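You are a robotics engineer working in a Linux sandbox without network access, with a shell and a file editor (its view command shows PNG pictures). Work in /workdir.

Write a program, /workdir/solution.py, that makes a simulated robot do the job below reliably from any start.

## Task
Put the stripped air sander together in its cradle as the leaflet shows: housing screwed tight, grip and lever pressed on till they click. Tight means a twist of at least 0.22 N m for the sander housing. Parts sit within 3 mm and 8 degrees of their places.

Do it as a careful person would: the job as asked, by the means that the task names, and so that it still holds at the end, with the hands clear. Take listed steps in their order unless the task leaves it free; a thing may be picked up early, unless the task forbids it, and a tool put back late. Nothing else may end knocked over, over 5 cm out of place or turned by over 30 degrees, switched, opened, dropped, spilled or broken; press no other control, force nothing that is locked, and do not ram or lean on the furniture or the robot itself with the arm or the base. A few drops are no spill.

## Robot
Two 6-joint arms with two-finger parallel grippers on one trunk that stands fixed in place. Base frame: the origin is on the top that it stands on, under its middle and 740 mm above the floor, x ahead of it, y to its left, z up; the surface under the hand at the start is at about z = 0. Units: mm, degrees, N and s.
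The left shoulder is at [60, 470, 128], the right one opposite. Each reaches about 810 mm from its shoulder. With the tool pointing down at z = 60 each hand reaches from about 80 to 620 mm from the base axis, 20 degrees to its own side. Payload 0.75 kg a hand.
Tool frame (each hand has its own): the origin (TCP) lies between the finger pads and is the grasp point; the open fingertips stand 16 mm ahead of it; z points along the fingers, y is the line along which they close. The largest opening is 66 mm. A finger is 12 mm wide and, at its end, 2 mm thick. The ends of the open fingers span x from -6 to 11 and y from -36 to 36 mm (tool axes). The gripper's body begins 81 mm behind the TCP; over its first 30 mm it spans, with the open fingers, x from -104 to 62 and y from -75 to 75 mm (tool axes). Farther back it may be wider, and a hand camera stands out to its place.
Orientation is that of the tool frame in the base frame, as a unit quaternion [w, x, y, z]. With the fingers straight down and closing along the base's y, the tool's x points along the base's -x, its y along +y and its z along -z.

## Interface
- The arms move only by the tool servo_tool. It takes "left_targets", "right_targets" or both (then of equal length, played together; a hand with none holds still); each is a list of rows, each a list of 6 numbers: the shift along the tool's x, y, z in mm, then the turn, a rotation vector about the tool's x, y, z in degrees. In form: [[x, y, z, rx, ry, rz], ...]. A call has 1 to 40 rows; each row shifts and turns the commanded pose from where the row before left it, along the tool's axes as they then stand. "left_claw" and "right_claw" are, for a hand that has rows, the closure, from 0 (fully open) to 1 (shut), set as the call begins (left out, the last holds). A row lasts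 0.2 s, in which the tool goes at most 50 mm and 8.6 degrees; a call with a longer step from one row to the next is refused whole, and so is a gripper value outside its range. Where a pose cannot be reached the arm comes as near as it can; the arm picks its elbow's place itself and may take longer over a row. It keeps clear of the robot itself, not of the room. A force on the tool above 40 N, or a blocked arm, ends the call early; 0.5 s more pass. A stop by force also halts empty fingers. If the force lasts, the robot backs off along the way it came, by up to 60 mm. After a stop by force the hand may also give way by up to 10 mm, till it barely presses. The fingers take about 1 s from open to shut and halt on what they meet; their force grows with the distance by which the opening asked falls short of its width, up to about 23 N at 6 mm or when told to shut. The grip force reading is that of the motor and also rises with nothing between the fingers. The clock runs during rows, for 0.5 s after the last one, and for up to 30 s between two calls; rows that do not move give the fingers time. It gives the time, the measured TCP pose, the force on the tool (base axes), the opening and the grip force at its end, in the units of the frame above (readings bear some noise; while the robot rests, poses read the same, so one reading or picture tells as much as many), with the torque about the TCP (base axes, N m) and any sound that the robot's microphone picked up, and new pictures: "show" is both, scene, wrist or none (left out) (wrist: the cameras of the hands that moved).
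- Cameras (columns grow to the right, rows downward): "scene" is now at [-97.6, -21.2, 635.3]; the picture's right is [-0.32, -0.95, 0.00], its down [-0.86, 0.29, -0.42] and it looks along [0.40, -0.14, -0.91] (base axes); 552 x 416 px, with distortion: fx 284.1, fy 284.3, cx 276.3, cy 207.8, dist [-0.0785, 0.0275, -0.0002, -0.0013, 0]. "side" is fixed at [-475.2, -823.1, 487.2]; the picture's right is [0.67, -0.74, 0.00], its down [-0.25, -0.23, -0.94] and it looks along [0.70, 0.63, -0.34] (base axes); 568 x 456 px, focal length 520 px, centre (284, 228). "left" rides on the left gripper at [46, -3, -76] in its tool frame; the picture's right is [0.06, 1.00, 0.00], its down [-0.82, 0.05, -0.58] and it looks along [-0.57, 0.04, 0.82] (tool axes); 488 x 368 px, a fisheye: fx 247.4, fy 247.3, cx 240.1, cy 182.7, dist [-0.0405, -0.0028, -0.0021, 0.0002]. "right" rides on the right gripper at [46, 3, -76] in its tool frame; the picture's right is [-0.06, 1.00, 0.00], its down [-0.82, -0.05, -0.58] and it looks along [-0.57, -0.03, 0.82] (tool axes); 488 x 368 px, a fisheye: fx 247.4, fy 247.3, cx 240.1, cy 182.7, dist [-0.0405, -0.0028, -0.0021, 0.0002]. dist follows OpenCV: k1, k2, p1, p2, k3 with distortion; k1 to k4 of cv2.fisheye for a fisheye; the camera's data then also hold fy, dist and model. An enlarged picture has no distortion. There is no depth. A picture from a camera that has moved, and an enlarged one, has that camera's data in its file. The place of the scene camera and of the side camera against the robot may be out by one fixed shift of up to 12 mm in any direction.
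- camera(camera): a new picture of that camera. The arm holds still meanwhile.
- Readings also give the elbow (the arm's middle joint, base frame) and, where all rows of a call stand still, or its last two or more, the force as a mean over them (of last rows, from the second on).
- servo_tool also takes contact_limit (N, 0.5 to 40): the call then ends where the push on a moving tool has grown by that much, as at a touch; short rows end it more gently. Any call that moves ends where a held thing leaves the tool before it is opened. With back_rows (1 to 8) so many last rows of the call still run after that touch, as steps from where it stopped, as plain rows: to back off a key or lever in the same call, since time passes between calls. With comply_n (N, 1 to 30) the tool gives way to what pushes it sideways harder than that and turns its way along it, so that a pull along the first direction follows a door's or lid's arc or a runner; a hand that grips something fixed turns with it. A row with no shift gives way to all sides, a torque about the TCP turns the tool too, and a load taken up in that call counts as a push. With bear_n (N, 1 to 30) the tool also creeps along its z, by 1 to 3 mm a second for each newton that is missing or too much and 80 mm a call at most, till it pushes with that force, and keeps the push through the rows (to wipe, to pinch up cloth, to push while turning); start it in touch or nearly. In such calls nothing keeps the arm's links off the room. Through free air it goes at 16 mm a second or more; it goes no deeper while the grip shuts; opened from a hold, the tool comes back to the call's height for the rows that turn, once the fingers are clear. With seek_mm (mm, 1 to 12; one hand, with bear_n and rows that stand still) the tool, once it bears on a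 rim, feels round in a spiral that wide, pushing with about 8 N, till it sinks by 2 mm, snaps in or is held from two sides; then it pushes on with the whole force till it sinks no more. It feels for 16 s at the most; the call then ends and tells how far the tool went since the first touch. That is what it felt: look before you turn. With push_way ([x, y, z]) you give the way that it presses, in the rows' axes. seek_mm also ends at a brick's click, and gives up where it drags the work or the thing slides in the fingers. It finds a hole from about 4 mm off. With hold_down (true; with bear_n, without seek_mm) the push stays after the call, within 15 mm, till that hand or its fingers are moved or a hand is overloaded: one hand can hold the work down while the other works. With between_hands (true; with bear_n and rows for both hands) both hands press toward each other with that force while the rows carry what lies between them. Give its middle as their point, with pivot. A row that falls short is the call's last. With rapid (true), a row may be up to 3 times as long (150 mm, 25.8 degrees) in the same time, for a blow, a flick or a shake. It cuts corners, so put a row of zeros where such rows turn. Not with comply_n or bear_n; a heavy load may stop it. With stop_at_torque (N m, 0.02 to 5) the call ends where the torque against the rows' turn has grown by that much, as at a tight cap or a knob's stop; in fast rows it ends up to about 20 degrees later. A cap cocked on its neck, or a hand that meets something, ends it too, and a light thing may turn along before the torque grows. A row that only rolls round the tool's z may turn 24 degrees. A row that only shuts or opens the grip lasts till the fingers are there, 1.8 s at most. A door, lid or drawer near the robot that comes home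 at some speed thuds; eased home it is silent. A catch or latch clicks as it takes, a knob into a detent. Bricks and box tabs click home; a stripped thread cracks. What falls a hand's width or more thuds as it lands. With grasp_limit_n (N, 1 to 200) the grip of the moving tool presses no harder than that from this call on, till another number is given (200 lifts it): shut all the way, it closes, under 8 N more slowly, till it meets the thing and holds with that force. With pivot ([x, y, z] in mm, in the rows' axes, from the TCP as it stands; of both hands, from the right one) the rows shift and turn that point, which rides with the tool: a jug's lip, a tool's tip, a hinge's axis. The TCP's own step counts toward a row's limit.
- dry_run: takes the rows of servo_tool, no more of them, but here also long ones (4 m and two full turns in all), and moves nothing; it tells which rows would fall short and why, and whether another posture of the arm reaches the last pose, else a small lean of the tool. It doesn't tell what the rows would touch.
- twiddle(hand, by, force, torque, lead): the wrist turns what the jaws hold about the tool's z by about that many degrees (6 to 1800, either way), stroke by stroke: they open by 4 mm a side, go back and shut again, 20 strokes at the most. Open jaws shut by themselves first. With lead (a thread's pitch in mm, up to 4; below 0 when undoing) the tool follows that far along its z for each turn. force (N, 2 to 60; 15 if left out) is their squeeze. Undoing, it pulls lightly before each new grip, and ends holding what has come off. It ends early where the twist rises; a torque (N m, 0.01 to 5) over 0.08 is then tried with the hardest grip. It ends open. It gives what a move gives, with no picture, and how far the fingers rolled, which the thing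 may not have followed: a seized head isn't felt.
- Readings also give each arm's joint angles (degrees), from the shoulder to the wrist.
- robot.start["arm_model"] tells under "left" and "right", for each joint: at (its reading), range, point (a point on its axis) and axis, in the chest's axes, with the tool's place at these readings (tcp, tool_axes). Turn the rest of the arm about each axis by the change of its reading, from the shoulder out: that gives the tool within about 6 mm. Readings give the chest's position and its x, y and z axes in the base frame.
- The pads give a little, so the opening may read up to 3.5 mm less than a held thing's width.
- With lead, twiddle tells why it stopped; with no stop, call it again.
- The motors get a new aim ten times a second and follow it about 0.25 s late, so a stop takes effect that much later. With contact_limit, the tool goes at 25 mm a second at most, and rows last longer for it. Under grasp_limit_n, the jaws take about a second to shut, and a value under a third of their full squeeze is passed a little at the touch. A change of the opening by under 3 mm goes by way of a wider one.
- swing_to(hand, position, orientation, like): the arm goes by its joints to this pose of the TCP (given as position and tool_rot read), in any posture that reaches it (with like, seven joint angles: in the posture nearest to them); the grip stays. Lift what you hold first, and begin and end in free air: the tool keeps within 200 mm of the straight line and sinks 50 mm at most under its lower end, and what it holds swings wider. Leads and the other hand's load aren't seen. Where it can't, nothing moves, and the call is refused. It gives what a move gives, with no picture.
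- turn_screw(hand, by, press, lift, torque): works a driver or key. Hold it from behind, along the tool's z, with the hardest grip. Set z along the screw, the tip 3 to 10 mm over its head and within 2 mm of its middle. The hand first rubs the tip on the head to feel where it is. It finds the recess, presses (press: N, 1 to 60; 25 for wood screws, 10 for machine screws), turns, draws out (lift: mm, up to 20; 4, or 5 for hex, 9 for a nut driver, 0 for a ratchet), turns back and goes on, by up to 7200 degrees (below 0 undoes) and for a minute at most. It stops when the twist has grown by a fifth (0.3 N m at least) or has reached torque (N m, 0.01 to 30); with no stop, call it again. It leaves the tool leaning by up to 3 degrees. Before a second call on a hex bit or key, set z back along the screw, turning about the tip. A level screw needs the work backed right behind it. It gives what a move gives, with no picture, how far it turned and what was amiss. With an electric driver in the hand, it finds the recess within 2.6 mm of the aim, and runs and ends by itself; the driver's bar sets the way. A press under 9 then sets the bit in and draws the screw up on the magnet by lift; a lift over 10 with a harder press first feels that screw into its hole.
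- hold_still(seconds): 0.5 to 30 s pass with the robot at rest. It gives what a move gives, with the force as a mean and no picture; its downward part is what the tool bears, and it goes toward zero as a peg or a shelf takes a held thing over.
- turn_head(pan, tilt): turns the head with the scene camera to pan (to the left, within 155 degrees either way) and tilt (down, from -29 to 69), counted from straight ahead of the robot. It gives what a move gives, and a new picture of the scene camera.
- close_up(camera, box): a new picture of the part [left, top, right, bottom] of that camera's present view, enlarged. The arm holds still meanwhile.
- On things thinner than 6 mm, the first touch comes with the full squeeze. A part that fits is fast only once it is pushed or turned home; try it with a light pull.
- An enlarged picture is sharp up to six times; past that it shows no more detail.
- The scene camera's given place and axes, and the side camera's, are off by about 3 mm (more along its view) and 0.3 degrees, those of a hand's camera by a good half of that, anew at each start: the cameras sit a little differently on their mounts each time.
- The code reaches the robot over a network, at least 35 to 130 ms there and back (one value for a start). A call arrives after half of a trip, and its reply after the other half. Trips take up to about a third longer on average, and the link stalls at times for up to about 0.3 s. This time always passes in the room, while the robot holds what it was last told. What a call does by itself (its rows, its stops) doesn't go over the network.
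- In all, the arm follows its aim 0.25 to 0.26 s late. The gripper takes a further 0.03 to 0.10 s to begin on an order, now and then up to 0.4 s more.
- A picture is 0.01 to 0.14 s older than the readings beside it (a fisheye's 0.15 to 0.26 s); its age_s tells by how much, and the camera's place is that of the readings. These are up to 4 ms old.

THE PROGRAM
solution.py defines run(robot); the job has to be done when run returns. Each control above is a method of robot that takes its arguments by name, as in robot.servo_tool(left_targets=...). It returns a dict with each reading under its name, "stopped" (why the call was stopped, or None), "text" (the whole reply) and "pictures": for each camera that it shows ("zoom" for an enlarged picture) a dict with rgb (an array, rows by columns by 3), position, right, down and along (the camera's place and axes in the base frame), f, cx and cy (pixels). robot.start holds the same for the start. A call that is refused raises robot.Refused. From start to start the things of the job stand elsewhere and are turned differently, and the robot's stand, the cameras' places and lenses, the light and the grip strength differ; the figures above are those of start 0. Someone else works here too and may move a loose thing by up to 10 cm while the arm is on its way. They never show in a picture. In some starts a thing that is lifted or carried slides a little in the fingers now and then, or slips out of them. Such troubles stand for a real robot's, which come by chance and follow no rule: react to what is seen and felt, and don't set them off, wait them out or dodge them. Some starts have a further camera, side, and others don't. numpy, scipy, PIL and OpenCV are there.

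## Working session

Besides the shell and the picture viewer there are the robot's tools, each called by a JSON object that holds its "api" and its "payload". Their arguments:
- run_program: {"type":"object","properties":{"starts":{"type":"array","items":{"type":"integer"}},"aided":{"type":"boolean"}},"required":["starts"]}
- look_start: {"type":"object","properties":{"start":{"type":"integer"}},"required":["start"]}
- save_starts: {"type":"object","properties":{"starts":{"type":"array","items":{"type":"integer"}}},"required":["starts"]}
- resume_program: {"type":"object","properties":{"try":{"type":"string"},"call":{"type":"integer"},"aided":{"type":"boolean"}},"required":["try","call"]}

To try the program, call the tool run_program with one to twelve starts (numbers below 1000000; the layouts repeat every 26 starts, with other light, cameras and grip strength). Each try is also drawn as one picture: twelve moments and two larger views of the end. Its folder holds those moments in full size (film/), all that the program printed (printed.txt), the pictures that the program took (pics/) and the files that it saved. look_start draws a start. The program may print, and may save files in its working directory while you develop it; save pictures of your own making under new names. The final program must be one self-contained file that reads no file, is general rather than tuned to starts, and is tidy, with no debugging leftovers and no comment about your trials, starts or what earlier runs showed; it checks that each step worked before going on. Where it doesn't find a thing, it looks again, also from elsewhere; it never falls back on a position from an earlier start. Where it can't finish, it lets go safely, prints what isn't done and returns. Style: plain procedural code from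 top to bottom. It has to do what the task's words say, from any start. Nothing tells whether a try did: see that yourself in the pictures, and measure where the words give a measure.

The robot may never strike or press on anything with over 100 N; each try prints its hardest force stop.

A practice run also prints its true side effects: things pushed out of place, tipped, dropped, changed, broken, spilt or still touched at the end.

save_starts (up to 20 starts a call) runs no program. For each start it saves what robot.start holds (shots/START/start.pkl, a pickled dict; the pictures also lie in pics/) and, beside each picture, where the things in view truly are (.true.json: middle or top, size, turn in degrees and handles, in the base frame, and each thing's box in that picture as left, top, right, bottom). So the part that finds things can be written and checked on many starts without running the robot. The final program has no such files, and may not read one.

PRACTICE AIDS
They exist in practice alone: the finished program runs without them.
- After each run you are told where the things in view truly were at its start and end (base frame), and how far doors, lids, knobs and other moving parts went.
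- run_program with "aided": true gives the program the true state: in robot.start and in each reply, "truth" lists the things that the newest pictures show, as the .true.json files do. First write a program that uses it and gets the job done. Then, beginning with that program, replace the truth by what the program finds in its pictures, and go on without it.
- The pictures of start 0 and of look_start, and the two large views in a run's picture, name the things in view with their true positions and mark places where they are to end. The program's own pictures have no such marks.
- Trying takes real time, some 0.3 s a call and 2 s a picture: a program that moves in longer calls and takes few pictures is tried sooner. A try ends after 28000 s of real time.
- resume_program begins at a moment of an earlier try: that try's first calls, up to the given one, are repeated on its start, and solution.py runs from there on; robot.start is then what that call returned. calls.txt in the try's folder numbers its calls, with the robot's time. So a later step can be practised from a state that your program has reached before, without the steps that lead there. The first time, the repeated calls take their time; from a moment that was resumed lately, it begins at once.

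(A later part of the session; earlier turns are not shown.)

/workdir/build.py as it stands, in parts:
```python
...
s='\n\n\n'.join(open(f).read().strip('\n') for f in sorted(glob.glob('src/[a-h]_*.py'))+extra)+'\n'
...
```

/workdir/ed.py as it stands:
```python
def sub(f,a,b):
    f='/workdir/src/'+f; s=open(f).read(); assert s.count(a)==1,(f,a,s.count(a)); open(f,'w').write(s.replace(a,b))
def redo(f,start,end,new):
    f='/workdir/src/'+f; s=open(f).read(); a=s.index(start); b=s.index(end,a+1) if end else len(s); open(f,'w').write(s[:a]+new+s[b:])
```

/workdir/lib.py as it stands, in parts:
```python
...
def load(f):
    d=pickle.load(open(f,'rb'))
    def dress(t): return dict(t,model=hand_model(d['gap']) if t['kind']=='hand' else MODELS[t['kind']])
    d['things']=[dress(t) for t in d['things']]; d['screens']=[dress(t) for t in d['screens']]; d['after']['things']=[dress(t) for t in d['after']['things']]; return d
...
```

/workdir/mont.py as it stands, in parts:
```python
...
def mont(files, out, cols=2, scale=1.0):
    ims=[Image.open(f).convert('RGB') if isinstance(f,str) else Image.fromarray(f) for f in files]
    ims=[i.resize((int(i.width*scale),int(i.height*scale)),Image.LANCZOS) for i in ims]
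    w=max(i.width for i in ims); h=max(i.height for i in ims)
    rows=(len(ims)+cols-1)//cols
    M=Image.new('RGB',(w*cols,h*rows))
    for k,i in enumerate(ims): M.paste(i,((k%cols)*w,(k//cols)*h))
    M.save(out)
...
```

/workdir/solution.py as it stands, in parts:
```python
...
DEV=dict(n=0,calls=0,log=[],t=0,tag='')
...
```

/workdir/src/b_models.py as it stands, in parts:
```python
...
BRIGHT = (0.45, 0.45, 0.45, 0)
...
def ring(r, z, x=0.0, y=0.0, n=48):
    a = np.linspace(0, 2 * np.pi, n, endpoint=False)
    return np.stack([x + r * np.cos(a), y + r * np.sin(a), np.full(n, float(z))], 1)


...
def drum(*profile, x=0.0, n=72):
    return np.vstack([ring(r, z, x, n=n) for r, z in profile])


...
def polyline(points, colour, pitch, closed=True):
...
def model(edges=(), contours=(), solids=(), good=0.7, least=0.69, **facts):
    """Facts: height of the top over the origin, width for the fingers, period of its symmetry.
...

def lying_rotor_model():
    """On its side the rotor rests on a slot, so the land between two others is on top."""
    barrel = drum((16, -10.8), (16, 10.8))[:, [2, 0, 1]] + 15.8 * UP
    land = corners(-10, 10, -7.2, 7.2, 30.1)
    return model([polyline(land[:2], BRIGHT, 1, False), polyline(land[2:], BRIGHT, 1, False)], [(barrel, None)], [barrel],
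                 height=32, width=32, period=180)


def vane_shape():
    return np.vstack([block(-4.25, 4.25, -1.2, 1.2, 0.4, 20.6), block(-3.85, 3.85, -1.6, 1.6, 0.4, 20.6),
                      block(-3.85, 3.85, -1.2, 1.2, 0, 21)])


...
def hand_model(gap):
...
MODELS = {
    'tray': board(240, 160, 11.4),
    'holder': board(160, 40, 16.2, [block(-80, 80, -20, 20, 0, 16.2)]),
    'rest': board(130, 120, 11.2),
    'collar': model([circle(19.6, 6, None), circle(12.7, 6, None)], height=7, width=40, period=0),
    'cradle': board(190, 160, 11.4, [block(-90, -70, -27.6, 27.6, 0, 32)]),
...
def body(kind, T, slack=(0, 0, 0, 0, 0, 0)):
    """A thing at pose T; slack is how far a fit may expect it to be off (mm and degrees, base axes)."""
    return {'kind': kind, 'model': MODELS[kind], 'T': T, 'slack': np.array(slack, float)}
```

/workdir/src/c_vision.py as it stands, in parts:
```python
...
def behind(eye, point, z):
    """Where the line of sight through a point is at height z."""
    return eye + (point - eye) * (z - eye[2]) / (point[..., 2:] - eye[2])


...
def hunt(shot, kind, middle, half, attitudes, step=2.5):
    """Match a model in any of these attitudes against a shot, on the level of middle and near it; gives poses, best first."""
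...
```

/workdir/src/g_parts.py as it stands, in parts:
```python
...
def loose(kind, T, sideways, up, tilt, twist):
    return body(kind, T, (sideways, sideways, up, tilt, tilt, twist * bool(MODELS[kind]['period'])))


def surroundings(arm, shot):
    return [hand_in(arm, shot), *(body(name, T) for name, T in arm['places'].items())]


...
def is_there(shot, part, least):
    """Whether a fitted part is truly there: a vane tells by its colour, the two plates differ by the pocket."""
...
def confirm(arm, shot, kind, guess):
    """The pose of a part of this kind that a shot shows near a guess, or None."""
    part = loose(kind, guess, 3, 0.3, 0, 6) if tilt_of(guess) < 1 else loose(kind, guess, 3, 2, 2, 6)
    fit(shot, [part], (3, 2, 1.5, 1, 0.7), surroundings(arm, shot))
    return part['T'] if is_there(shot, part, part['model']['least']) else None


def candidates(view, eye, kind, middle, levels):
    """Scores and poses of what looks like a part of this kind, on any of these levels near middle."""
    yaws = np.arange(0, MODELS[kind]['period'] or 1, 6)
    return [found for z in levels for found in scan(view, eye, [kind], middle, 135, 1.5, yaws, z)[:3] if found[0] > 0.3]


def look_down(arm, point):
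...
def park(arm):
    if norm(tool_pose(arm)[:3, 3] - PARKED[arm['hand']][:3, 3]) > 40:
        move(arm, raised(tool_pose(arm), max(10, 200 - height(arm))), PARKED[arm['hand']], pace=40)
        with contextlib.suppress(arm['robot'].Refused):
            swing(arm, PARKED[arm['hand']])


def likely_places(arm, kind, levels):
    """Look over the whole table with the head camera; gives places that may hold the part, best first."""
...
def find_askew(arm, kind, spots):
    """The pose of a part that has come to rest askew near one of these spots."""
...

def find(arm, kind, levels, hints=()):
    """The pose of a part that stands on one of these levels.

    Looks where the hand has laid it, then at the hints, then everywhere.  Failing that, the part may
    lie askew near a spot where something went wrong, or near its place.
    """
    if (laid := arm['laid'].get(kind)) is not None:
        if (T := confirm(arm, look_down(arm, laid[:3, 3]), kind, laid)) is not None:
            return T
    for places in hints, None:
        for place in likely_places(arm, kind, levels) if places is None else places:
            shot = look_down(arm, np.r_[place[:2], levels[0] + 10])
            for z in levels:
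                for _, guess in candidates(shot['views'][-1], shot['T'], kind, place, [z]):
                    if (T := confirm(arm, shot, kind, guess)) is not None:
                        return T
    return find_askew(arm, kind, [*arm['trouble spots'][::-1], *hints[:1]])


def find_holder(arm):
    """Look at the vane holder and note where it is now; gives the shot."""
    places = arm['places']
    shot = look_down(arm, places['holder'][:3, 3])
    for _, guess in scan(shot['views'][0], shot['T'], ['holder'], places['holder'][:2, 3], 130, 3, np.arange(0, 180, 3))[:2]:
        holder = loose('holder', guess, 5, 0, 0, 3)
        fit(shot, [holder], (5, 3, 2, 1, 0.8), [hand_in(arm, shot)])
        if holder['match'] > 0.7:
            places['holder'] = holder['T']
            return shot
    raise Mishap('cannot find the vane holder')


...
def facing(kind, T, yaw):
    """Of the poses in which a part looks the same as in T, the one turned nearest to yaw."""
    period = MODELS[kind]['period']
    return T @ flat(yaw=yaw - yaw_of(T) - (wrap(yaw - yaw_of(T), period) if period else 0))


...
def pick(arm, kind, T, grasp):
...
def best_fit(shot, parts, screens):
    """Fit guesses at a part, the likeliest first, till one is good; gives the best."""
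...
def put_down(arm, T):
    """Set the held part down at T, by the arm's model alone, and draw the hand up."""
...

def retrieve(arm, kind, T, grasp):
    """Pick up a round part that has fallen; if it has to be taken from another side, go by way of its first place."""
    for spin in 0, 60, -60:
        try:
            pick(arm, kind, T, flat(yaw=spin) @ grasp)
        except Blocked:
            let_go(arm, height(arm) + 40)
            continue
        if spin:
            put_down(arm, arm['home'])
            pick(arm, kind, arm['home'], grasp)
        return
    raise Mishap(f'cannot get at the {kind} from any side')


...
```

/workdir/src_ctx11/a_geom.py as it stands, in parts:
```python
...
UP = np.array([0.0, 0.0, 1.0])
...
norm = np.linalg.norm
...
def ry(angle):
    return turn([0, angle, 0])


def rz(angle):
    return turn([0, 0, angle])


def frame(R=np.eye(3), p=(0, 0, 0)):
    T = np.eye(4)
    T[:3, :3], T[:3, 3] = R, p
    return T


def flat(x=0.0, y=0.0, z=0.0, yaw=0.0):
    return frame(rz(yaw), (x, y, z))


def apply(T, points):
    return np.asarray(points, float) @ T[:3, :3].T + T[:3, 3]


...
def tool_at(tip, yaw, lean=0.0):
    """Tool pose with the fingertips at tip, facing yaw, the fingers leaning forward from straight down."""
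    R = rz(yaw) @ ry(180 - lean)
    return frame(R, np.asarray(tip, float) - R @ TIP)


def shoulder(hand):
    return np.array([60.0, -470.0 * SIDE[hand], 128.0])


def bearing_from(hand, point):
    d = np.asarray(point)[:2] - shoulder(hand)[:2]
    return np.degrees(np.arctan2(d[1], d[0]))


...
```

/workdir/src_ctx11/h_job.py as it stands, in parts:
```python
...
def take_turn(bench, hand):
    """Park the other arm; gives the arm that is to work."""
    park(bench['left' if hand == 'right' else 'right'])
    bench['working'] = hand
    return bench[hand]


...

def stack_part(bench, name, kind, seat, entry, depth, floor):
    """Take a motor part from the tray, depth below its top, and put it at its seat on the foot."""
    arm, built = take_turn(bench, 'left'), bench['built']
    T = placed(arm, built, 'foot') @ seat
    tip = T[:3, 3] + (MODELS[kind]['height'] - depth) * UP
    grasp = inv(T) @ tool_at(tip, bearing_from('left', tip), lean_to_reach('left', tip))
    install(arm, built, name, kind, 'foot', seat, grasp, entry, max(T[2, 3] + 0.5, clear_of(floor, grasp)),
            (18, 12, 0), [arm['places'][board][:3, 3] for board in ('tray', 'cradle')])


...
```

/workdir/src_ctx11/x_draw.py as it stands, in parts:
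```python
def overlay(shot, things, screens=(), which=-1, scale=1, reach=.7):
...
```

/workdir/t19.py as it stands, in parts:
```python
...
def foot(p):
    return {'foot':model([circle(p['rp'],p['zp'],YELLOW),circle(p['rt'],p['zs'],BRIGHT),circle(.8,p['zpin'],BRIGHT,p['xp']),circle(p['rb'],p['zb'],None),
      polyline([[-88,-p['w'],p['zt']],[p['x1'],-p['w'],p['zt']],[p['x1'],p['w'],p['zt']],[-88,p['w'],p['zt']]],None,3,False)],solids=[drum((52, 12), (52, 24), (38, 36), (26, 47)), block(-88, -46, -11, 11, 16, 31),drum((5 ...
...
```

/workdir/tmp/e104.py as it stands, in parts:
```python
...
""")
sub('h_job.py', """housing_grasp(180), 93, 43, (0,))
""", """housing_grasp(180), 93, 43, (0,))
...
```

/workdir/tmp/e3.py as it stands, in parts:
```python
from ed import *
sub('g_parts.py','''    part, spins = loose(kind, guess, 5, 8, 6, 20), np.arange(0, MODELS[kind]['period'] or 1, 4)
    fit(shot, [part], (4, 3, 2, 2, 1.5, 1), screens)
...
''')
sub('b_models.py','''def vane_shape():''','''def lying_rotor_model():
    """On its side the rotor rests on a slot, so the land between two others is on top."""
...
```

```bash
cd /workdir && cat > tmp/e4.py <<'E'
from ed import *
redo('b_models.py','def lying_rotor_model','def vane_shape','''def lying_rotor_model():
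    """On its side the rotor rests on a slot, so the land between two others is on top."""
    barrel = drum((16, -10.8), (16, 10.8))[:, [2, 0, 1]] + 15.8 * UP
    end = barrel[72 + 24:72 + 11:-1]
    return model([polyline(np.vstack([end, end * [-1, -1, 1]]), BRIGHT, 1)], [(barrel, None)], [barrel], 0.85, 0.65,
                 height=32, width=32, period=180)


''')
sub('h_job.py','''def stack_part(bench, name, kind, seat, entry, depth, floor):
    """Take a motor part from the tray, depth below its top, and put it at its seat on the foot."""
    arm, built = take_turn(bench, 'left'), bench['built']
''','''def stand_rotor(arm):
    """If the rotor lies on its side near a spot where something went wrong, tip it onto its end on the tray."""
    kind, attitudes = 'lying rotor', [rz(yaw) for yaw in range(0, 180, 10)]
    for spot in arm['trouble spots'][::-1]:
        shot = look_down(arm, np.r_[spot[:2], 22])
        guesses = [T for z in (16, 28) for T in hunt(shot, kind, np.r_[spot[:2], z], 110, attitudes, 1.5)[:4]]
        rotor = best_fit(shot, (loose(kind, T, 3, 0.5, 0, 10) for T in guesses), surroundings(arm, shot))
        if is_there(shot, rotor, rotor['model']['least']):
            pick(arm, kind, facing(kind, rotor['T'], bearing_from('left', rotor['T'][:3, 3])), tool_at([0, 0, 12], 0, -10))
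            room = max(apply(arm['places']['tray'], ring(40, 30, n=2)), key=lambda point: norm(point - shoulder('left')))
            put_down(arm, flat(*room, bearing_from('left', room)) @ frame(ry(-58)) @ flat(z=-16))
            return


def stack_part(bench, name, kind, seat, entry, depth, floor):
    """Take a motor part from the tray, depth below its top, and put it at its seat on the foot."""
    arm, built = take_turn(bench, 'left'), bench['built']
    if kind == 'rotor' and arm['home'] is not None:
        stand_rotor(arm)
''')
E
PYTHONPATH=$PYTHONPATH:. python3 tmp/e4.py; cat > tmp/r3.py <<'E'
from lib import *
import random
print(MODELS['lying rotor']['edges'][0][0][[0,5,14,20,40,45]])
def go(shot,spot,screens):
    kind='lying rotor'; attitudes=[rz(yaw) for yaw in range(0, 180, 10)]
    guesses = [T for z in (16, 28) for T in hunt(shot, kind, np.r_[spot[:2], z], 110, attitudes, 1.5)[:4]]
    return best_fit(shot, (loose(kind, T, 3, 0.5, 0, 10) for T in guesses), screens)
R=[]
for f in sorted(glob.glob('runs/048_start*/rotor_?.pkl')):
    d=pickle.load(open(f,'rb')); b=go(d['shot'],d['place'],[dict(kind='hand',model=hand_model(d['gap']),T=d['hand'],slack=np.zeros(6)),*(body(n,T) for n,T in d['places'].items())])
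    R.append(np.r_[b['match'],b['T'][:3,3]+15.8*UP-d['truth']['centre']])
print(np.array(R).T.round(2))
L=[o for o in pickle.load(open('tmp/h2.pkl','rb')) if o[2] in('rotor','cylinder','lowerplate','lower plate')]; random.Random(0).shuffle(L); out=[]
for f,b,kind,m in L[:70]:
    d=load(f); shot=d['shot']; v=shot['views'][-1]
    ray=shot['T'][:3,:3]@[(243.5-v['cx'])/v['f'],(243.5-v['cy'])/v['f'],1]; place=behind(shot['T'][:3,3],shot['T'][:3,3]+ray,35)
    b=go(shot,place,d['screens']); out.append((b['match'],f,overlay(shot,[b],d['screens'])))
out.sort(key=lambda o:-o[0]); print([(round(o[0],2),o[1][5:-4]) for o in out[:16]]); mont([o[2] for o in out[:12]],'tmp/a.png',4,.7)
E
PYTHONPATH=$PYTHONPATH:. python3 tmp/r3.py
```

```text
[[ 10.8   -7.56  29.89]
 [ 10.8   -2.88  31.53]
 [ 10.8    5.92  30.65]
 [  7.13   8.    29.66]
 [-10.8    6.21  30.53]
 [-10.8    1.4   31.74]]
[[  0.9    0.96   0.82   0.89   0.78   0.87   0.86   0.91   0.87   0.87   0.82   0.85   0.63   0.88   0.79   0.65   0.87   0.9    0.97   0.95   0.87   0.82]
 [ -7.79  -8.49   2.39   1.63   5.63   0.49   2.48   2.73   3.45   3.13   0.02  -0.08   2.98   6.2   -1.36  -2.63  -3.33  -4.44  -4.84  -4.96   2.89   2.74]
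 [  1.36   1.5    2.12   2.19  -6.11  -2.6    0.09   0.34  -1.31  -1.56  -4.2   -3.9    0.43  -1.06   4.46   7.01  -0.92  -0.94  -3.55  -3.8   -3.24  -3.71]
 [  0.07   0.01  -0.14   0.03 -12.    -0.06  -0.06  -0.12  -0.03   0.04  -0.11  -0.06  -0.07  -0.    -0.12   0.05  -0.13  -0.03  -0.06  -0.02  -0.06  -0.03]]
[(0.65, '042_start107/f4987_rotor'), (0.63, '042_start106/f459_cylinder'), (0.61, '042_start106/f7224_rotor'), (0.61, '042_start106/f5099_rotor'), (0.6, '043_start106/f1276_lowerplate'), (0.6, '042_start110/f1789_cylinder'), (0.59, '042_start106/f651_cylinder'), (0.59, '042_start115/f296_cylinder'), (0.59, '042_start110/f951_cylinder'), (0.59, '042_start106/f6552_rotor'), (0.58, '042_start115/f622_rotor'), (0.58, '042_start106/f5771_rotor'), (0.56, '042_start107/f761_cylinder'), (0.55, '042_start105/f370_cylinder'), (0.55, '042_start115/f843_rotor'), (0.54, '042_start106/f1131_cylinder')]
```

View /workdir/tmp/a.png

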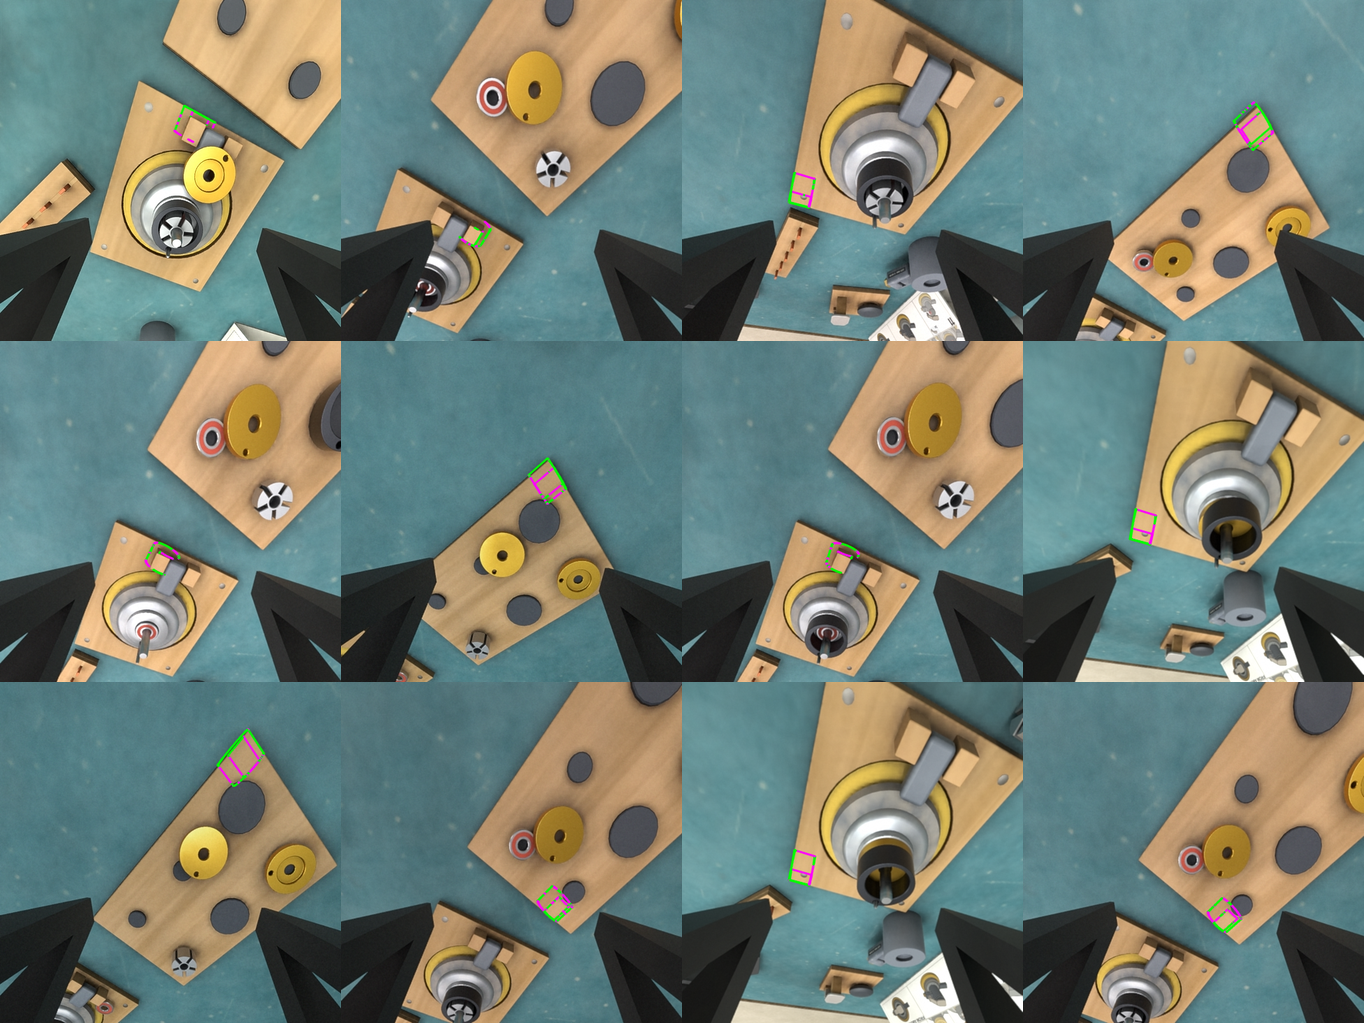

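```bash
cd /workdir && cat > tmp/e5.py <<'E'
from ed import *
sub('b_models.py','[barrel], 0.85, 0.65,','[barrel], 0.85, 0.72,')
redo('h_job.py','def stand_rotor','def stack_part','')
sub('h_job.py','''    if kind == 'rotor' and arm['home'] is not None:
        stand_rotor(arm)
''','')
redo('g_parts.py','def find(arm','def find_holder','''def find_standing(arm, kind, levels, hints):
    """Look where the hand has laid a part, then at the hints, then everywhere; None if it stands on none of the levels."""
    if (laid := arm['laid'].get(kind)) is not None:
        if (T := confirm(arm, look_down(arm, laid[:3, 3]), kind, laid)) is not None:
            return T
    for places in hints, None:
        for place in likely_places(arm, kind, levels) if places is None else places:
            shot = look_down(arm, np.r_[place[:2], levels[0] + 10])
            for z in levels:
                for _, guess in candidates(shot['views'][-1], shot['T'], kind, place, [z]):
                    if (T := confirm(arm, shot, kind, guess)) is not None:
                        return T
    return None


def find(arm, kind, levels, hints=()):
    """The pose of a part; if it doesn't stand, it may lie near a spot where something went wrong, or near its place."""
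    T, spots = find_standing(arm, kind, levels, hints), [*arm['trouble spots'][::-1], *hints[:1]]
    if T is None and kind == 'rotor' and stand_rotor(arm, spots):
        T = find_standing(arm, kind, levels, hints)
    return find_askew(arm, kind, spots) if T is None else T


''')
sub('g_parts.py','def retrieve(','''def stand_rotor(arm, spots):
    """If the rotor lies on its side near one of these spots, tip it onto its end on the tray."""
    kind, attitudes = 'lying rotor', [rz(yaw) for yaw in range(0, 180, 10)]
    for place in (place for spot in spots for place in spot + ring(35, 0, n=3)):
        shot = look_down(arm, np.r_[place[:2], 22])
        guesses = [T for z in (16, 28) for T in hunt(shot, kind, np.r_[place[:2], z], 110, attitudes, 1.5)[:4]]
        rotor = best_fit(shot, (loose(kind, T, 3, 0.5, 0, 10) for T in guesses), surroundings(arm, shot))
        if is_there(shot, rotor, rotor['model']['least']):
            pick(arm, kind, facing(kind, rotor['T'], bearing_from('left', rotor['T'][:3, 3])), tool_at([0, 0, 12], 0, -10))
            room = max(apply(arm['places']['tray'], ring(40, 30, n=2)), key=lambda point: norm(point - shoulder('left')))
            put_down(arm, flat(*room, bearing_from('left', room)) @ frame(ry(-58)) @ flat(z=-16))
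            return True
    return False


def retrieve(''')
E
PYTHONPATH=$PYTHONPATH:. python3 tmp/e5.py; cat > src/t_top.py <<'E'
import random
def tru(arm,name):
    arm['robot'].camera(camera='scene'); v=[t for t in DEV['truth'] if t['name']==name]
    return v[0] if v else None
def record(bench,arm,name,tag):
    park(arm); t=tru(arm,name); DEV['sum'].append(f"{tag} {t and (t['centre'],t['tilt'])}")
def odd(bench):
    if 'odd' not in DEV: t=tru(bench['right'],'paddle lever'); DEV['odd']=t['tilt']>10; DEV['R']=random.Random(int(bench['right']['places']['holder'][0,3]*100))
    return DEV['odd']
def lay_rotor(bench,name):
    if odd(bench): return
    arm=take_turn(bench,'left'); R=DEV['R']; T=find(arm,'rotor',(18,),[arm['places']['tray'][:3,3]]); b=bearing_from('left',T[:3,3])
    T=facing('rotor',T,b); pick(arm,'rotor',T,tool_at([0,0,11],0,-15)); DEV['home']=arm['home']
    goal=apply(arm['places']['tray'],[R.choice([-40,40]),0,12+19]) if R.random()<.7 else np.r_[apply(arm['places']['tray'],[0,0,0])[:2]+[150,-40],19]
    put_down(arm,flat(*goal,b+R.uniform(-100,100))@frame(ry(-60))@flat(z=-11)); record(bench,arm,'slotted rotor','laid')
    arm['trouble spots'].append(goal+[R.uniform(-45,45),R.uniform(-45,45),50]); arm['laid'].clear()
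def fetch_rotor(bench,name):
    if odd(bench): return
    arm=take_turn(bench,'left'); arm['home']=DEV['home']; T=find(arm,'rotor',(18,12,0),[arm['places'][b][:3,3] for b in('tray','cradle')]); record(bench,arm,'slotted rotor',f'found {T[:3,3]}')
    retrieve(arm,'rotor',facing('rotor',T,bearing_from('left',T[:3,3])),tool_at([0,0,16],0,10)); put_down(arm,DEV['home']); record(bench,arm,'slotted rotor','end')
def when_odd(step):
    def f(bench,name):
        if odd(bench): step(bench,name); record(bench,bench['right'],'paddle lever',name)
    return f
STEPS=[STEPS[0],('lay rotor',lay_rotor),('fetch rotor',fetch_rotor)]+[(s[0],when_odd(s[1])) for s in STEPS if s[0] in('housing','securing the lever','grip','lever rest','lever')]
def try_step(bench,name,step,*details,inner=try_step):
    def limited(*a):
        if sum(' c' in s and ':' in s for s in DEV['sum'])>=2: raise RuntimeError('enough')
        return step(*a)
    return inner(bench,name,limited,*details)
E
python3 build.py src/t_top.py; python3 -m pyflakes solution.py 2>/dev/null | head; tail -30 solution.py | cut -c1-100 | head -8
```

```text
1725 lines
_try=try_step
if RESUME is not None:
    def new_arm(robot,hand): return {'robot':robot}
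NAMES=[s[0] for s in STEPS]; DEV['sum']=[]
def try_step(bench,name,step,*details):
    k=NAMES.index(name)
    if RESUME is not None and 'resumed' not in DEV:
        DEV['resumed'],DEV['calls'],old=pickle.loads(zlib.decompress(base64.b64decode(RESUME))); DEV
```

{"api": "run_program", "payload": {"starts": [71,97,123,149,156,158,163,164,166,169,171,174], "aided": true}}

```text
start 71: the program ran to its end; ended at 420 s after 282 calls; force stops 0; side effects: none; picture: runs/049_start71/film.png
truly, at the start (base frame, mm): ball bearing middle [202.0, 89.0, 22.0], turned -112.0 degrees; ball bearing middle [231.0, 163.0, 22.0], turned -112.0 degrees; bronze end plate middle [261.0, 237.0, 23.0], turned -82.0 degrees; motor cylinder middle [305.0, 133.0, 29.0], turned -87.0 degrees; slotted rotor middle [276.0, 59.0, 29.0], turned -102.0 degrees; bronze end plate middle [335.0, 208.0, 23.0], turned -152.0 degrees; sander housing middle [342.0, -317.0, 32.0], turned -65.0 degrees; palm grip middle [254.0, -496.0, 24.0], turned -79.0 degrees; paddle lever middle [201.0, -502.0, 24.0], turned -86.0 degrees; leaflet middle [602.0, -420.0, 133.0], turned -90.0 degrees; lever rest middle [224.0, -502.0, 28.0], turned -78.0 degrees; motor parts board middle [268.0, 148.0, 9.0], turned -112.0 degrees; sander foot middle [270.0, -87.0, 47.0], turned -90.0 degrees
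truly, at the end (base frame, mm): ball bearing middle [202.0, 89.0, 22.0], turned -112.0 degrees; ball bearing middle [231.0, 163.0, 22.0], turned -112.0 degrees; bronze end plate middle [261.0, 237.0, 23.0], turned -82.0 degrees; motor cylinder middle [305.0, 133.0, 29.0], turned -87.0 degrees; slotted rotor middle [276.0, 59.0, 29.0], turned -102.0 degrees; bronze end plate middle [335.0, 208.0, 23.0], turned -152.0 degrees; rotor vane middle [81.0, -146.0, 21.0], turned -91.0 degrees; rotor vane middle [81.0, -178.0, 21.0], turned -91.0 degrees; rotor vane middle [80.0, -210.0, 21.0], turned -91.0 degrees; rotor vane middle [79.0, -242.0, 21.0], turned -91.0 degrees; rotor vane middle [79.0, -274.0, 21.0], turned -91.0 degrees; sander housing middle [270.0, -129.0, 77.0], turned -92.0 degrees; palm grip middle [270.0, -101.0, 112.0], turned -58.0 degrees; paddle lever middle [207.0, -497.0, 21.0], turned -106.0 degrees; lever rest middle [221.0, -497.0, 28.0], turned -73.0 degrees; leaflet middle [602.0, -420.0, 133.0], turned -90.0 degrees
                                                                                                                                                                                                                                                                                                                                                                                                                                                                                                                                                                                                                                                                                                                                                                                                                                                                                                                                                                                                                                                                                                                                                                                                                                                                                                                                                                                          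                                                                                                                                                                                                                                                                                                                                                                                                                                                                                                                                                                                                                                                                                                                                                                                                   
real 650 | housing c58: the housing is no longer where it was | housing ([201.0, -502.0, 24.0], 39) | securing the lever ([201.0, -502.0, 24.0], 39) | grip ([207.0, -497.0, 21.0], 34) | lever rest ([207.0, -497.0, 21.0], 34) | lever c277: cannot get the fingers round the lever | FAILED RuntimeError('enough') [('try_step', 1711), ('try_step', 1632), ('try_step', 1581), ('limited', 1630)]

start 97: the program ran to its end; ended at 456 s after 298 calls; force stops 0; side effects: none; picture: runs/049_start97/film.png
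truly, at the start (base frame, mm): ball bearing middle [202.0, 89.0, 22.0], turned -112.0 degrees; ball bearing middle [231.0, 163.0, 22.0], turned -112.0 degrees; bronze end plate middle [261.0, 237.0, 23.0], turned -82.0 degrees; motor cylinder middle [305.0, 133.0, 29.0], turned -87.0 degrees; slotted rotor middle [276.0, 59.0, 29.0], turned -102.0 degrees; bronze end plate middle [335.0, 208.0, 23.0], turned -152.0 degrees; rotor vane middle [81.0, -178.0, 21.0], turned -91.0 degrees; rotor vane middle [80.0, -210.0, 21.0], turned -91.0 degrees; rotor vane middle [79.0, -242.0, 21.0], turned -91.0 degrees; rotor vane middle [79.0, -274.0, 21.0], turned -91.0 degrees; sander housing middle [342.0, -317.0, 32.0], turned -65.0 degrees; palm grip middle [254.0, -496.0, 24.0], turned -79.0 degrees; paddle lever middle [201.0, -502.0, 24.0], turned -86.0 degrees; leaflet middle [602.0, -420.0, 133.0], turned -90.0 degrees; lever rest middle [224.0, -502.0, 28.0], turned -78.0 degrees; motor parts board middle [268.0, 148.0, 9.0], turned -112.0 degrees
truly, at the end (base frame, mm): ball bearing middle [202.0, 89.0, 22.0], turned -112.0 degrees; ball bearing middle [231.0, 163.0, 22.0], turned -112.0 degrees; bronze end plate middle [261.0, 237.0, 23.0], turned -82.0 degrees; motor cylinder middle [305.0, 133.0, 29.0], turned -87.0 degrees; slotted rotor middle [276.0, 59.0, 29.0], turned -102.0 degrees; bronze end plate middle [335.0, 208.0, 23.0], turned -152.0 degrees; rotor vane middle [81.0, -146.0, 21.0], turned -91.0 degrees; rotor vane middle [81.0, -178.0, 21.0], turned -91.0 degrees; rotor vane middle [80.0, -210.0, 21.0], turned -91.0 degrees; rotor vane middle [79.0, -242.0, 21.0], turned -91.0 degrees; rotor vane middle [79.0, -274.0, 21.0], turned -91.0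 degrees; sander housing middle [269.0, -129.0, 77.0], turned -91.0 degrees; palm grip middle [270.0, -101.0, 112.0], turned -59.0 degrees; paddle lever middle [284.0, -229.0, 10.0], turned -134.0 degrees; lever rest middle [224.0, -502.0, 28.0], turned -78.0 degrees; leaflet middle [602.0, -420.0, 133.0], turned -90.0 degrees
                                                                                                                                                                                                                                                                                                                                                                                                                                                                                                                                                                                                                                                                                                                                                                                                                                                                                                                                                                                                                                                                                                                                                                                                                                                                                                                                                                                                                                                                                                                                                                                                                                                                                                                                                                                                                                                                                                                                                                                                                                                                                                                                                       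                                         
real 739 | housing c58: the housing is no longer where it was | housing ([201.0, -502.0, 24.0], 39) | securing the lever ([284.0, -229.0, 10.0], 21) | grip ([284.0, -229.0, 10.0], 21) | lever rest ([284.0, -229.0, 10.0], 21) | lever c293: the lever is no longer where it was | FAILED RuntimeError('enough') [('try_step', 1711), ('try_step', 1632), ('try_step', 1581), ('limited', 1630)]

start 123: the program ran to its end; ended at 350 s after 239 calls; force stops 0; side effects: none; picture: runs/049_start123/film.png
truly, at the start (base frame, mm): ball bearing middle [202.0, 89.0, 22.0], turned -112.0 degrees; ball bearing middle [231.0, 163.0, 22.0], turned -112.0 degrees; bronze end plate middle [261.0, 237.0, 23.0], turned -82.0 degrees; motor cylinder middle [305.0, 133.0, 29.0], turned -87.0 degrees; slotted rotor middle [276.0, 59.0, 29.0], turned -102.0 degrees; bronze end plate middle [335.0, 208.0, 23.0], turned -152.0 degrees; rotor vane middle [79.0, -242.0, 21.0], turned -91.0 degrees; rotor vane middle [79.0, -274.0, 21.0], turned -91.0 degrees; sander housing middle [342.0, -317.0, 32.0], turned -65.0 degrees; palm grip middle [254.0, -496.0, 24.0], turned -79.0 degrees; paddle lever middle [201.0, -502.0, 24.0], turned -86.0 degrees; leaflet middle [602.0, -420.0, 133.0], turned -90.0 degrees; lever rest middle [224.0, -502.0, 28.0], turned -78.0 degrees; motor parts board middle [268.0, 148.0, 9.0], turned -112.0 degrees; sander foot middle [270.0, -87.0, 47.0], turned -90.0 degrees
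truly, at the end (base frame, mm): ball bearing middle [202.0, 89.0, 22.0], turned -112.0 degrees; ball bearing middle [231.0, 163.0, 22.0], turned -112.0 degrees; bronze end plate middle [261.0, 237.0, 23.0], turned -82.0 degrees; motor cylinder middle [305.0, 133.0, 29.0], turned -87.0 degrees; slotted rotor middle [276.0, 59.0, 29.0], turned -102.0 degrees; bronze end plate middle [335.0, 208.0, 23.0], turned -152.0 degrees; rotor vane middle [81.0, -146.0, 21.0], turned -91.0 degrees; rotor vane middle [81.0, -178.0, 21.0], turned -91.0 degrees; rotor vane middle [80.0, -210.0, 21.0], turned -91.0 degrees; rotor vane middle [79.0, -242.0, 21.0], turned -91.0 degrees; rotor vane middle [79.0, -274.0, 21.0], turned -91.0 degrees; sander housing middle [270.0, -129.0, 77.0], turned -91.0 degrees; palm grip middle [270.0, -101.0, 112.0], turned -60.0 degrees; paddle lever middle [270.0, -121.0, 105.0], turned -91.0 degrees; lever rest middle [223.0, -502.0, 28.0], turned -78.0 degrees; leaflet middle [602.0, -420.0, 133.0], turned -90.0 degrees
                                                                                                                                                                                                                                                                                                                                                                                                                                                                                                                                                                                                                                                                                                                                                                                                                                                                                                                                                                                                                                                                                                                                                                                                                                                                                                                                                                                          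                                                                                                                                                                                                                                                                                                                                                                                                                                                                                                                                                                                                                                                                                                                                                                                                                                                                                                                                                                                            
real 506 | housing ([201.0, -502.0, 24.0], 39) | securing the lever ([341.0, -285.0, 5.0], 29) | grip ([341.0, -285.0, 5.0], 29) | lever rest ([341.0, -285.0, 5.0], 29) | lever ([270.0, -121.0, 105.0], 0)

start 149: the program ran to its end; ended at 346 s after 240 calls; force stops 0; side effects: none; picture: runs/049_start149/film.png
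truly, at the start (base frame, mm): ball bearing middle [202.0, 89.0, 22.0], turned -112.0 degrees; ball bearing middle [231.0, 163.0, 22.0], turned -112.0 degrees; bronze end plate middle [261.0, 237.0, 23.0], turned -82.0 degrees; motor cylinder middle [305.0, 133.0, 29.0], turned -87.0 degrees; slotted rotor middle [276.0, 59.0, 29.0], turned -102.0 degrees; bronze end plate middle [335.0, 208.0, 23.0], turned -152.0 degrees; sander housing middle [342.0, -317.0, 32.0], turned -65.0 degrees; palm grip middle [254.0, -496.0, 24.0], turned -79.0 degrees; paddle lever middle [201.0, -502.0, 24.0], turned -86.0 degrees; leaflet middle [602.0, -420.0, 133.0], turned -90.0 degrees; lever rest middle [224.0, -502.0, 28.0], turned -78.0 degrees; motor parts board middle [268.0, 148.0, 9.0], turned -112.0 degrees; sander foot middle [270.0, -87.0, 47.0], turned -90.0 degrees
truly, at the end (base frame, mm): ball bearing middle [202.0, 89.0, 22.0], turned -112.0 degrees; ball bearing middle [231.0, 163.0, 22.0], turned -112.0 degrees; bronze end plate middle [261.0, 237.0, 23.0], turned -82.0 degrees; motor cylinder middle [305.0, 133.0, 29.0], turned -87.0 degrees; slotted rotor middle [276.0, 59.0, 29.0], turned -102.0 degrees; bronze end plate middle [335.0, 208.0, 23.0], turned -152.0 degrees; rotor vane middle [81.0, -146.0, 21.0], turned -91.0 degrees; rotor vane middle [81.0, -178.0, 21.0], turned -91.0 degrees; rotor vane middle [80.0, -210.0, 21.0], turned -91.0 degrees; rotor vane middle [79.0, -242.0, 21.0], turned -91.0 degrees; rotor vane middle [79.0, -274.0, 21.0], turned -91.0 degrees; sander housing middle [270.0, -129.0, 77.0], turned -91.0 degrees; palm grip middle [270.0, -101.0, 112.0], turned -59.0 degrees; paddle lever middle [270.0, -121.0, 105.0],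 turned -91.0 degrees; lever rest middle [224.0, -503.0, 28.0], turned -78.0 degrees; leaflet middle [602.0, -420.0, 133.0], turned -90.0 degrees
                                                                                                                                                                                                                                                                                                                                                                                                                                                                                                                                                                                                                                                                                                                                                                                                                                                                                                                                                                                                                                                                                                                                                                                                                                                                                                                                                                                                                                                                                                                                                                                                                                                                                                                                                                                                                                                                                                                                                                                                                                                                                                                                                                                                                                                                                                                                              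                                        
real 506 | housing ([201.0, -502.0, 24.0], 39) | securing the lever ([340.0, -285.0, 5.0], 29) | grip ([340.0, -285.0, 5.0], 29) | lever rest ([340.0, -285.0, 5.0], 29) | lever ([270.0, -121.0, 105.0], 0)

start 156: the program ran to its end; ended at 260 s after 168 calls; force stops 0; side effects: none; picture: runs/049_start156/film.png
truly, at the start (base frame, mm): ball bearing middle [185.0, 88.0, 22.0], turned -105.0 degrees; ball bearing middle [206.0, 165.0, 22.0], turned -105.0 degrees; bronze end plate middle [226.0, 242.0, 23.0], turned -75.0 degrees; motor cylinder middle [283.0, 145.0, 29.0], turned -80.0 degrees; slotted rotor middle [262.0, 67.0, 29.0], turned -95.0 degrees; bronze end plate middle [303.0, 222.0, 23.0], turned -145.0 degrees; rotor vane middle [94.0, -171.0, 21.0], turned -122.0 degrees; rotor vane middle [77.0, -198.0, 21.0], turned -122.0 degrees; rotor vane middle [60.0, -225.0, 21.0], turned -122.0 degrees; rotor vane middle [43.0, -252.0, 21.0], turned -122.0 degrees; rotor vane middle [26.0, -279.0, 21.0], turned -122.0 degrees; sander housing middle [336.0, -309.0, 32.0], turned -68.0 degrees; palm grip middle [340.0, -458.0, 24.0], turned -84.0 degrees; paddle lever middle [272.0, -464.0, 36.0], turned -84.0 degrees; lever rest middle [310.0, -461.0, 28.0], turned -84.0 degrees; leaflet middle [550.0, -410.0, 133.0], turned -100.0 degrees
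truly, at the end (base frame, mm): ball bearing middle [185.0, 87.0, 22.0], turned -105.0 degrees; ball bearing middle [206.0, 165.0, 22.0], turned -105.0 degrees; bronze end plate middle [226.0, 242.0, 23.0], turned -75.0 degrees; motor cylinder middle [283.0, 144.0, 29.0], turned -80.0 degrees; slotted rotor middle [262.0, 67.0, 29.0], turned 50.0 degrees; bronze end plate middle [303.0, 222.0, 23.0], turned -145.0 degrees; rotor vane middle [94.0, -171.0, 21.0], turned -122.0 degrees; rotor vane middle [77.0, -198.0, 21.0], turned -122.0 degrees; rotor vane middle [60.0, -225.0, 21.0], turned -122.0 degrees; sander housing middle [336.0, -309.0, 32.0], turned -68.0 degrees; palm grip middle [340.0, -458.0, 24.0], turned -84.0 degrees; paddle lever middle [272.0, -464.0, 36.0], turned -84.0 degrees; lever rest middle [310.0, -461.0, 28.0], turned -84.0 degrees; leaflet middle [550.0, -410.0, 133.0], turned -100.0 degrees; motor parts board middle [244.0, 154.0, 9.0], turned -105.0 degrees
                                                                                                                                                                                                                                                                                                                                                                                                                                                                                                                                                                                                                                                                                                                                                                                                                                                                                                                                                                                                                                                                                                                                                                                                                                                                                                                                                                                                                                                 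                                                                                                                                                                                                                                                                                                                                                                                                                                                                                                                                                                                                                                                                                                                                                                                                                                                                                                                                                                                                           
real 356 | laid ([246.0, 196.0, 28.0], 90) | found [221.36 125.41  17.95] ([230.0, 123.0, 23.0], 180) | end ([262.0, 67.0, 29.0], 180)

start 158: the program ran to its end; ended at 231 s after 160 calls; force stops 0; side effects: none; picture: runs/049_start158/film.png
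truly, at the start (base frame, mm): ball bearing middle [243.0, 101.0, 22.0], turned -101.0 degrees; ball bearing middle [258.0, 180.0, 22.0], turned -101.0 degrees; bronze end plate middle [273.0, 258.0, 23.0], turned -71.0 degrees; motor cylinder middle [337.0, 165.0, 29.0], turned -76.0 degrees; slotted rotor middle [322.0, 86.0, 29.0], turned -91.0 degrees; bronze end plate middle [352.0, 243.0, 23.0], turned -141.0 degrees; rotor vane middle [210.0, -234.0, 21.0], turned -99.0 degrees; rotor vane middle [205.0, -266.0, 21.0], turned -99.0 degrees; rotor vane middle [201.0, -298.0, 21.0], turned -99.0 degrees; rotor vane middle [196.0, -329.0, 21.0], turned -99.0 degrees; rotor vane middle [191.0, -361.0, 21.0], turned -99.0 degrees; sander housing middle [397.0, -249.0, 32.0], turned -112.0 degrees; palm grip middle [404.0, -448.0, 24.0], turned -78.0 degrees; paddle lever middle [338.0, -461.0, 36.0], turned -78.0 degrees; lever rest middle [375.0, -454.0, 28.0], turned -78.0 degrees; vane holder middle [201.0, -298.0, 9.0], turned -99.0 degrees
truly, at the end (base frame, mm): ball bearing middle [243.0, 101.0, 22.0], turned -101.0 degrees; ball bearing middle [258.0, 180.0, 22.0], turned -101.0 degrees; bronze end plate middle [273.0, 258.0, 23.0], turned -71.0 degrees; motor cylinder middle [337.0, 165.0, 29.0], turned -76.0 degrees; slotted rotor middle [320.0, 85.0, 29.0], turned 126.0 degrees; bronze end plate middle [352.0, 243.0, 23.0], turned -141.0 degrees; rotor vane middle [210.0, -234.0, 21.0], turned -99.0 degrees; rotor vane middle [205.0, -266.0, 21.0], turned -99.0 degrees; rotor vane middle [201.0, -298.0, 21.0], turned -99.0 degrees; rotor vane middle [196.0, -329.0, 21.0], turned -99.0 degrees; rotor vane middle [191.0, -361.0, 21.0], turned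 -99.0 degrees; sander housing middle [397.0, -249.0, 32.0], turned -112.0 degrees; palm grip middle [404.0, -448.0, 24.0], turned -78.0 degrees; paddle lever middle [338.0, -461.0, 36.0], turned -78.0 degrees; lever rest middle [375.0, -454.0, 28.0], turned -78.0 degrees; leaflet middle [583.0, -495.0, 133.0], turned -83.0 degrees
                                                                                                                                                                                                                                                                                                                                                                                                                                                                                                                                                                                                                                                                                                                                                                                                                                                                                                                                                                                                                                                                                                                                                                                                                                                                                                                                                                                                                                                                                                                                                                                                                                                                                                                                                                                                                                                                                                                                                                                                                                                                                                                                                  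                                                                                                                                                                                                                                                                                                          
real 319 | laid ([280.0, 134.0, 28.0], 90) | found [285.31 138.99  17.97] ([284.0, 135.0, 23.0], 180) | end ([320.0, 85.0, 29.0], 180)

start 163: the program ran to its end; ended at 248 s after 169 calls; force stops 0; side effects: none; picture: runs/049_start163/film.png
truly, at the start (base frame, mm): ball bearing middle [270.0, 148.0, 22.0], turned -91.0 degrees; ball bearing middle [271.0, 228.0, 22.0], turned -91.0 degrees; bronze end plate middle [273.0, 308.0, 23.0], turned -61.0 degrees; motor cylinder middle [351.0, 226.0, 29.0], turned -66.0 degrees; slotted rotor middle [350.0, 146.0, 29.0], turned -81.0 degrees; bronze end plate middle [353.0, 306.0, 23.0], turned -131.0 degrees; rotor vane middle [113.0, -122.0, 21.0], turned -67.0 degrees; rotor vane middle [126.0, -152.0, 21.0], turned -67.0 degrees; rotor vane middle [138.0, -181.0, 21.0], turned -67.0 degrees; rotor vane middle [150.0, -211.0, 21.0], turned -67.0 degrees; rotor vane middle [162.0, -241.0, 21.0], turned -67.0 degrees; sander housing middle [345.0, -280.0, 32.0], turned -73.0 degrees; palm grip middle [322.0, -436.0, 24.0], turned -65.0 degrees; paddle lever middle [260.0, -464.0, 36.0], turned -65.0 degrees; sander foot middle [270.0, -38.0, 47.0], turned -90.0 degrees; leaflet middle [594.0, -401.0, 133.0], turned -107.0 degrees
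truly, at the end (base frame, mm): ball bearing middle [270.0, 147.0, 22.0], turned -91.0 degrees; ball bearing middle [272.0, 227.0, 22.0], turned -91.0 degrees; bronze end plate middle [273.0, 307.0, 23.0], turned -61.0 degrees; motor cylinder middle [352.0, 226.0, 29.0], turned -66.0 degrees; slotted rotor middle [350.0, 146.0, 29.0], turned 63.0 degrees; bronze end plate middle [353.0, 306.0, 23.0], turned -131.0 degrees; rotor vane middle [113.0, -122.0, 21.0], turned -67.0 degrees; rotor vane middle [126.0, -152.0, 21.0], turned -67.0 degrees; rotor vane middle [138.0, -181.0, 21.0], turned -67.0 degrees; rotor vane middle [150.0, -211.0, 21.0], turned -67.0 degrees; rotor vane middle [162.0, -241.0, 21.0], turned -67.0 degrees; sander housing middle [345.0, -280.0, 32.0], turned -73.0 degrees; palm grip middle [322.0, -436.0, 24.0], turned -65.0 degrees; paddle lever middle [260.0, -464.0, 36.0], turned -65.0 degrees; lever rest middle [295.0, -449.0, 28.0], turned -65.0 degrees; motor parts board middle [312.0, 227.0, 9.0], turned -91.0 degrees
                                                                                                                                                                                                                                                                                                                                                                                                                                                                                                                                                                                                                                                                                                                                                                                                                                                                                                                                                                                                                                                                                                                                                                                                                                                                                                                                                                                  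                                                                                                                                                                                                                                                                                                                                                                                                                                                                                                                                                                                                                                                                                                                                                                                                                                                                                                                                                                                                                                                                         
real 341 | laid ([304.0, 269.0, 28.0], 90) | found [301.44 199.91  17.95] ([302.0, 201.0, 23.0], 180) | end ([350.0, 146.0, 29.0], 180)

start 164: the program ran to its end; ended at 279 s after 178 calls; force stops 0; side effects: none; picture: runs/049_start164/film.png
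truly, at the start (base frame, mm): ball bearing middle [134.0, 99.0, 22.0], turned -77.0 degrees; ball bearing middle [115.0, 177.0, 22.0], turned -77.0 degrees; bronze end plate middle [96.0, 255.0, 23.0], turned -47.0 degrees; motor cylinder middle [193.0, 196.0, 29.0], turned -52.0 degrees; slotted rotor middle [212.0, 118.0, 29.0], turned -67.0 degrees; bronze end plate middle [174.0, 273.0, 23.0], turned -117.0 degrees; sander housing middle [357.0, -234.0, 32.0], turned -92.0 degrees; palm grip middle [341.0, -493.0, 24.0], turned -78.0 degrees; paddle lever middle [275.0, -506.0, 36.0], turned -78.0 degrees; leaflet middle [546.0, -435.0, 133.0], turned -88.0 degrees; lever rest middle [312.0, -499.0, 28.0], turned -78.0 degrees; vane holder middle [94.0, -235.0, 9.0], turned -101.0 degrees
truly, at the end (base frame, mm): ball bearing middle [134.0, 99.0, 22.0], turned -77.0 degrees; ball bearing middle [115.0, 177.0, 22.0], turned -77.0 degrees; bronze end plate middle [97.0, 255.0, 23.0], turned -47.0 degrees; motor cylinder middle [193.0, 199.0, 29.0], turned -53.0 degrees; slotted rotor middle [212.0, 119.0, 29.0], turned 77.0 degrees; bronze end plate middle [174.0, 273.0, 23.0], turned -117.0 degrees; rotor vane middle [107.0, -172.0, 21.0], turned -101.0 degrees; rotor vane middle [101.0, -204.0, 21.0], turned -101.0 degrees; rotor vane middle [94.0, -235.0, 21.0], turned -101.0 degrees; rotor vane middle [88.0, -266.0, 21.0], turned -101.0 degrees; rotor vane middle [82.0, -298.0, 21.0], turned -101.0 degrees; sander housing middle [357.0, -234.0, 32.0], turned -92.0 degrees; palm grip middle [341.0, -493.0, 24.0], turned -78.0 degrees; paddle lever middle [275.0, -506.0, 36.0], turned -78.0 degrees; lever rest middle [312.0, -499.0, 28.0], turned -78.0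 degrees; leaflet middle [546.0, -435.0, 133.0], turned -88.0 degrees
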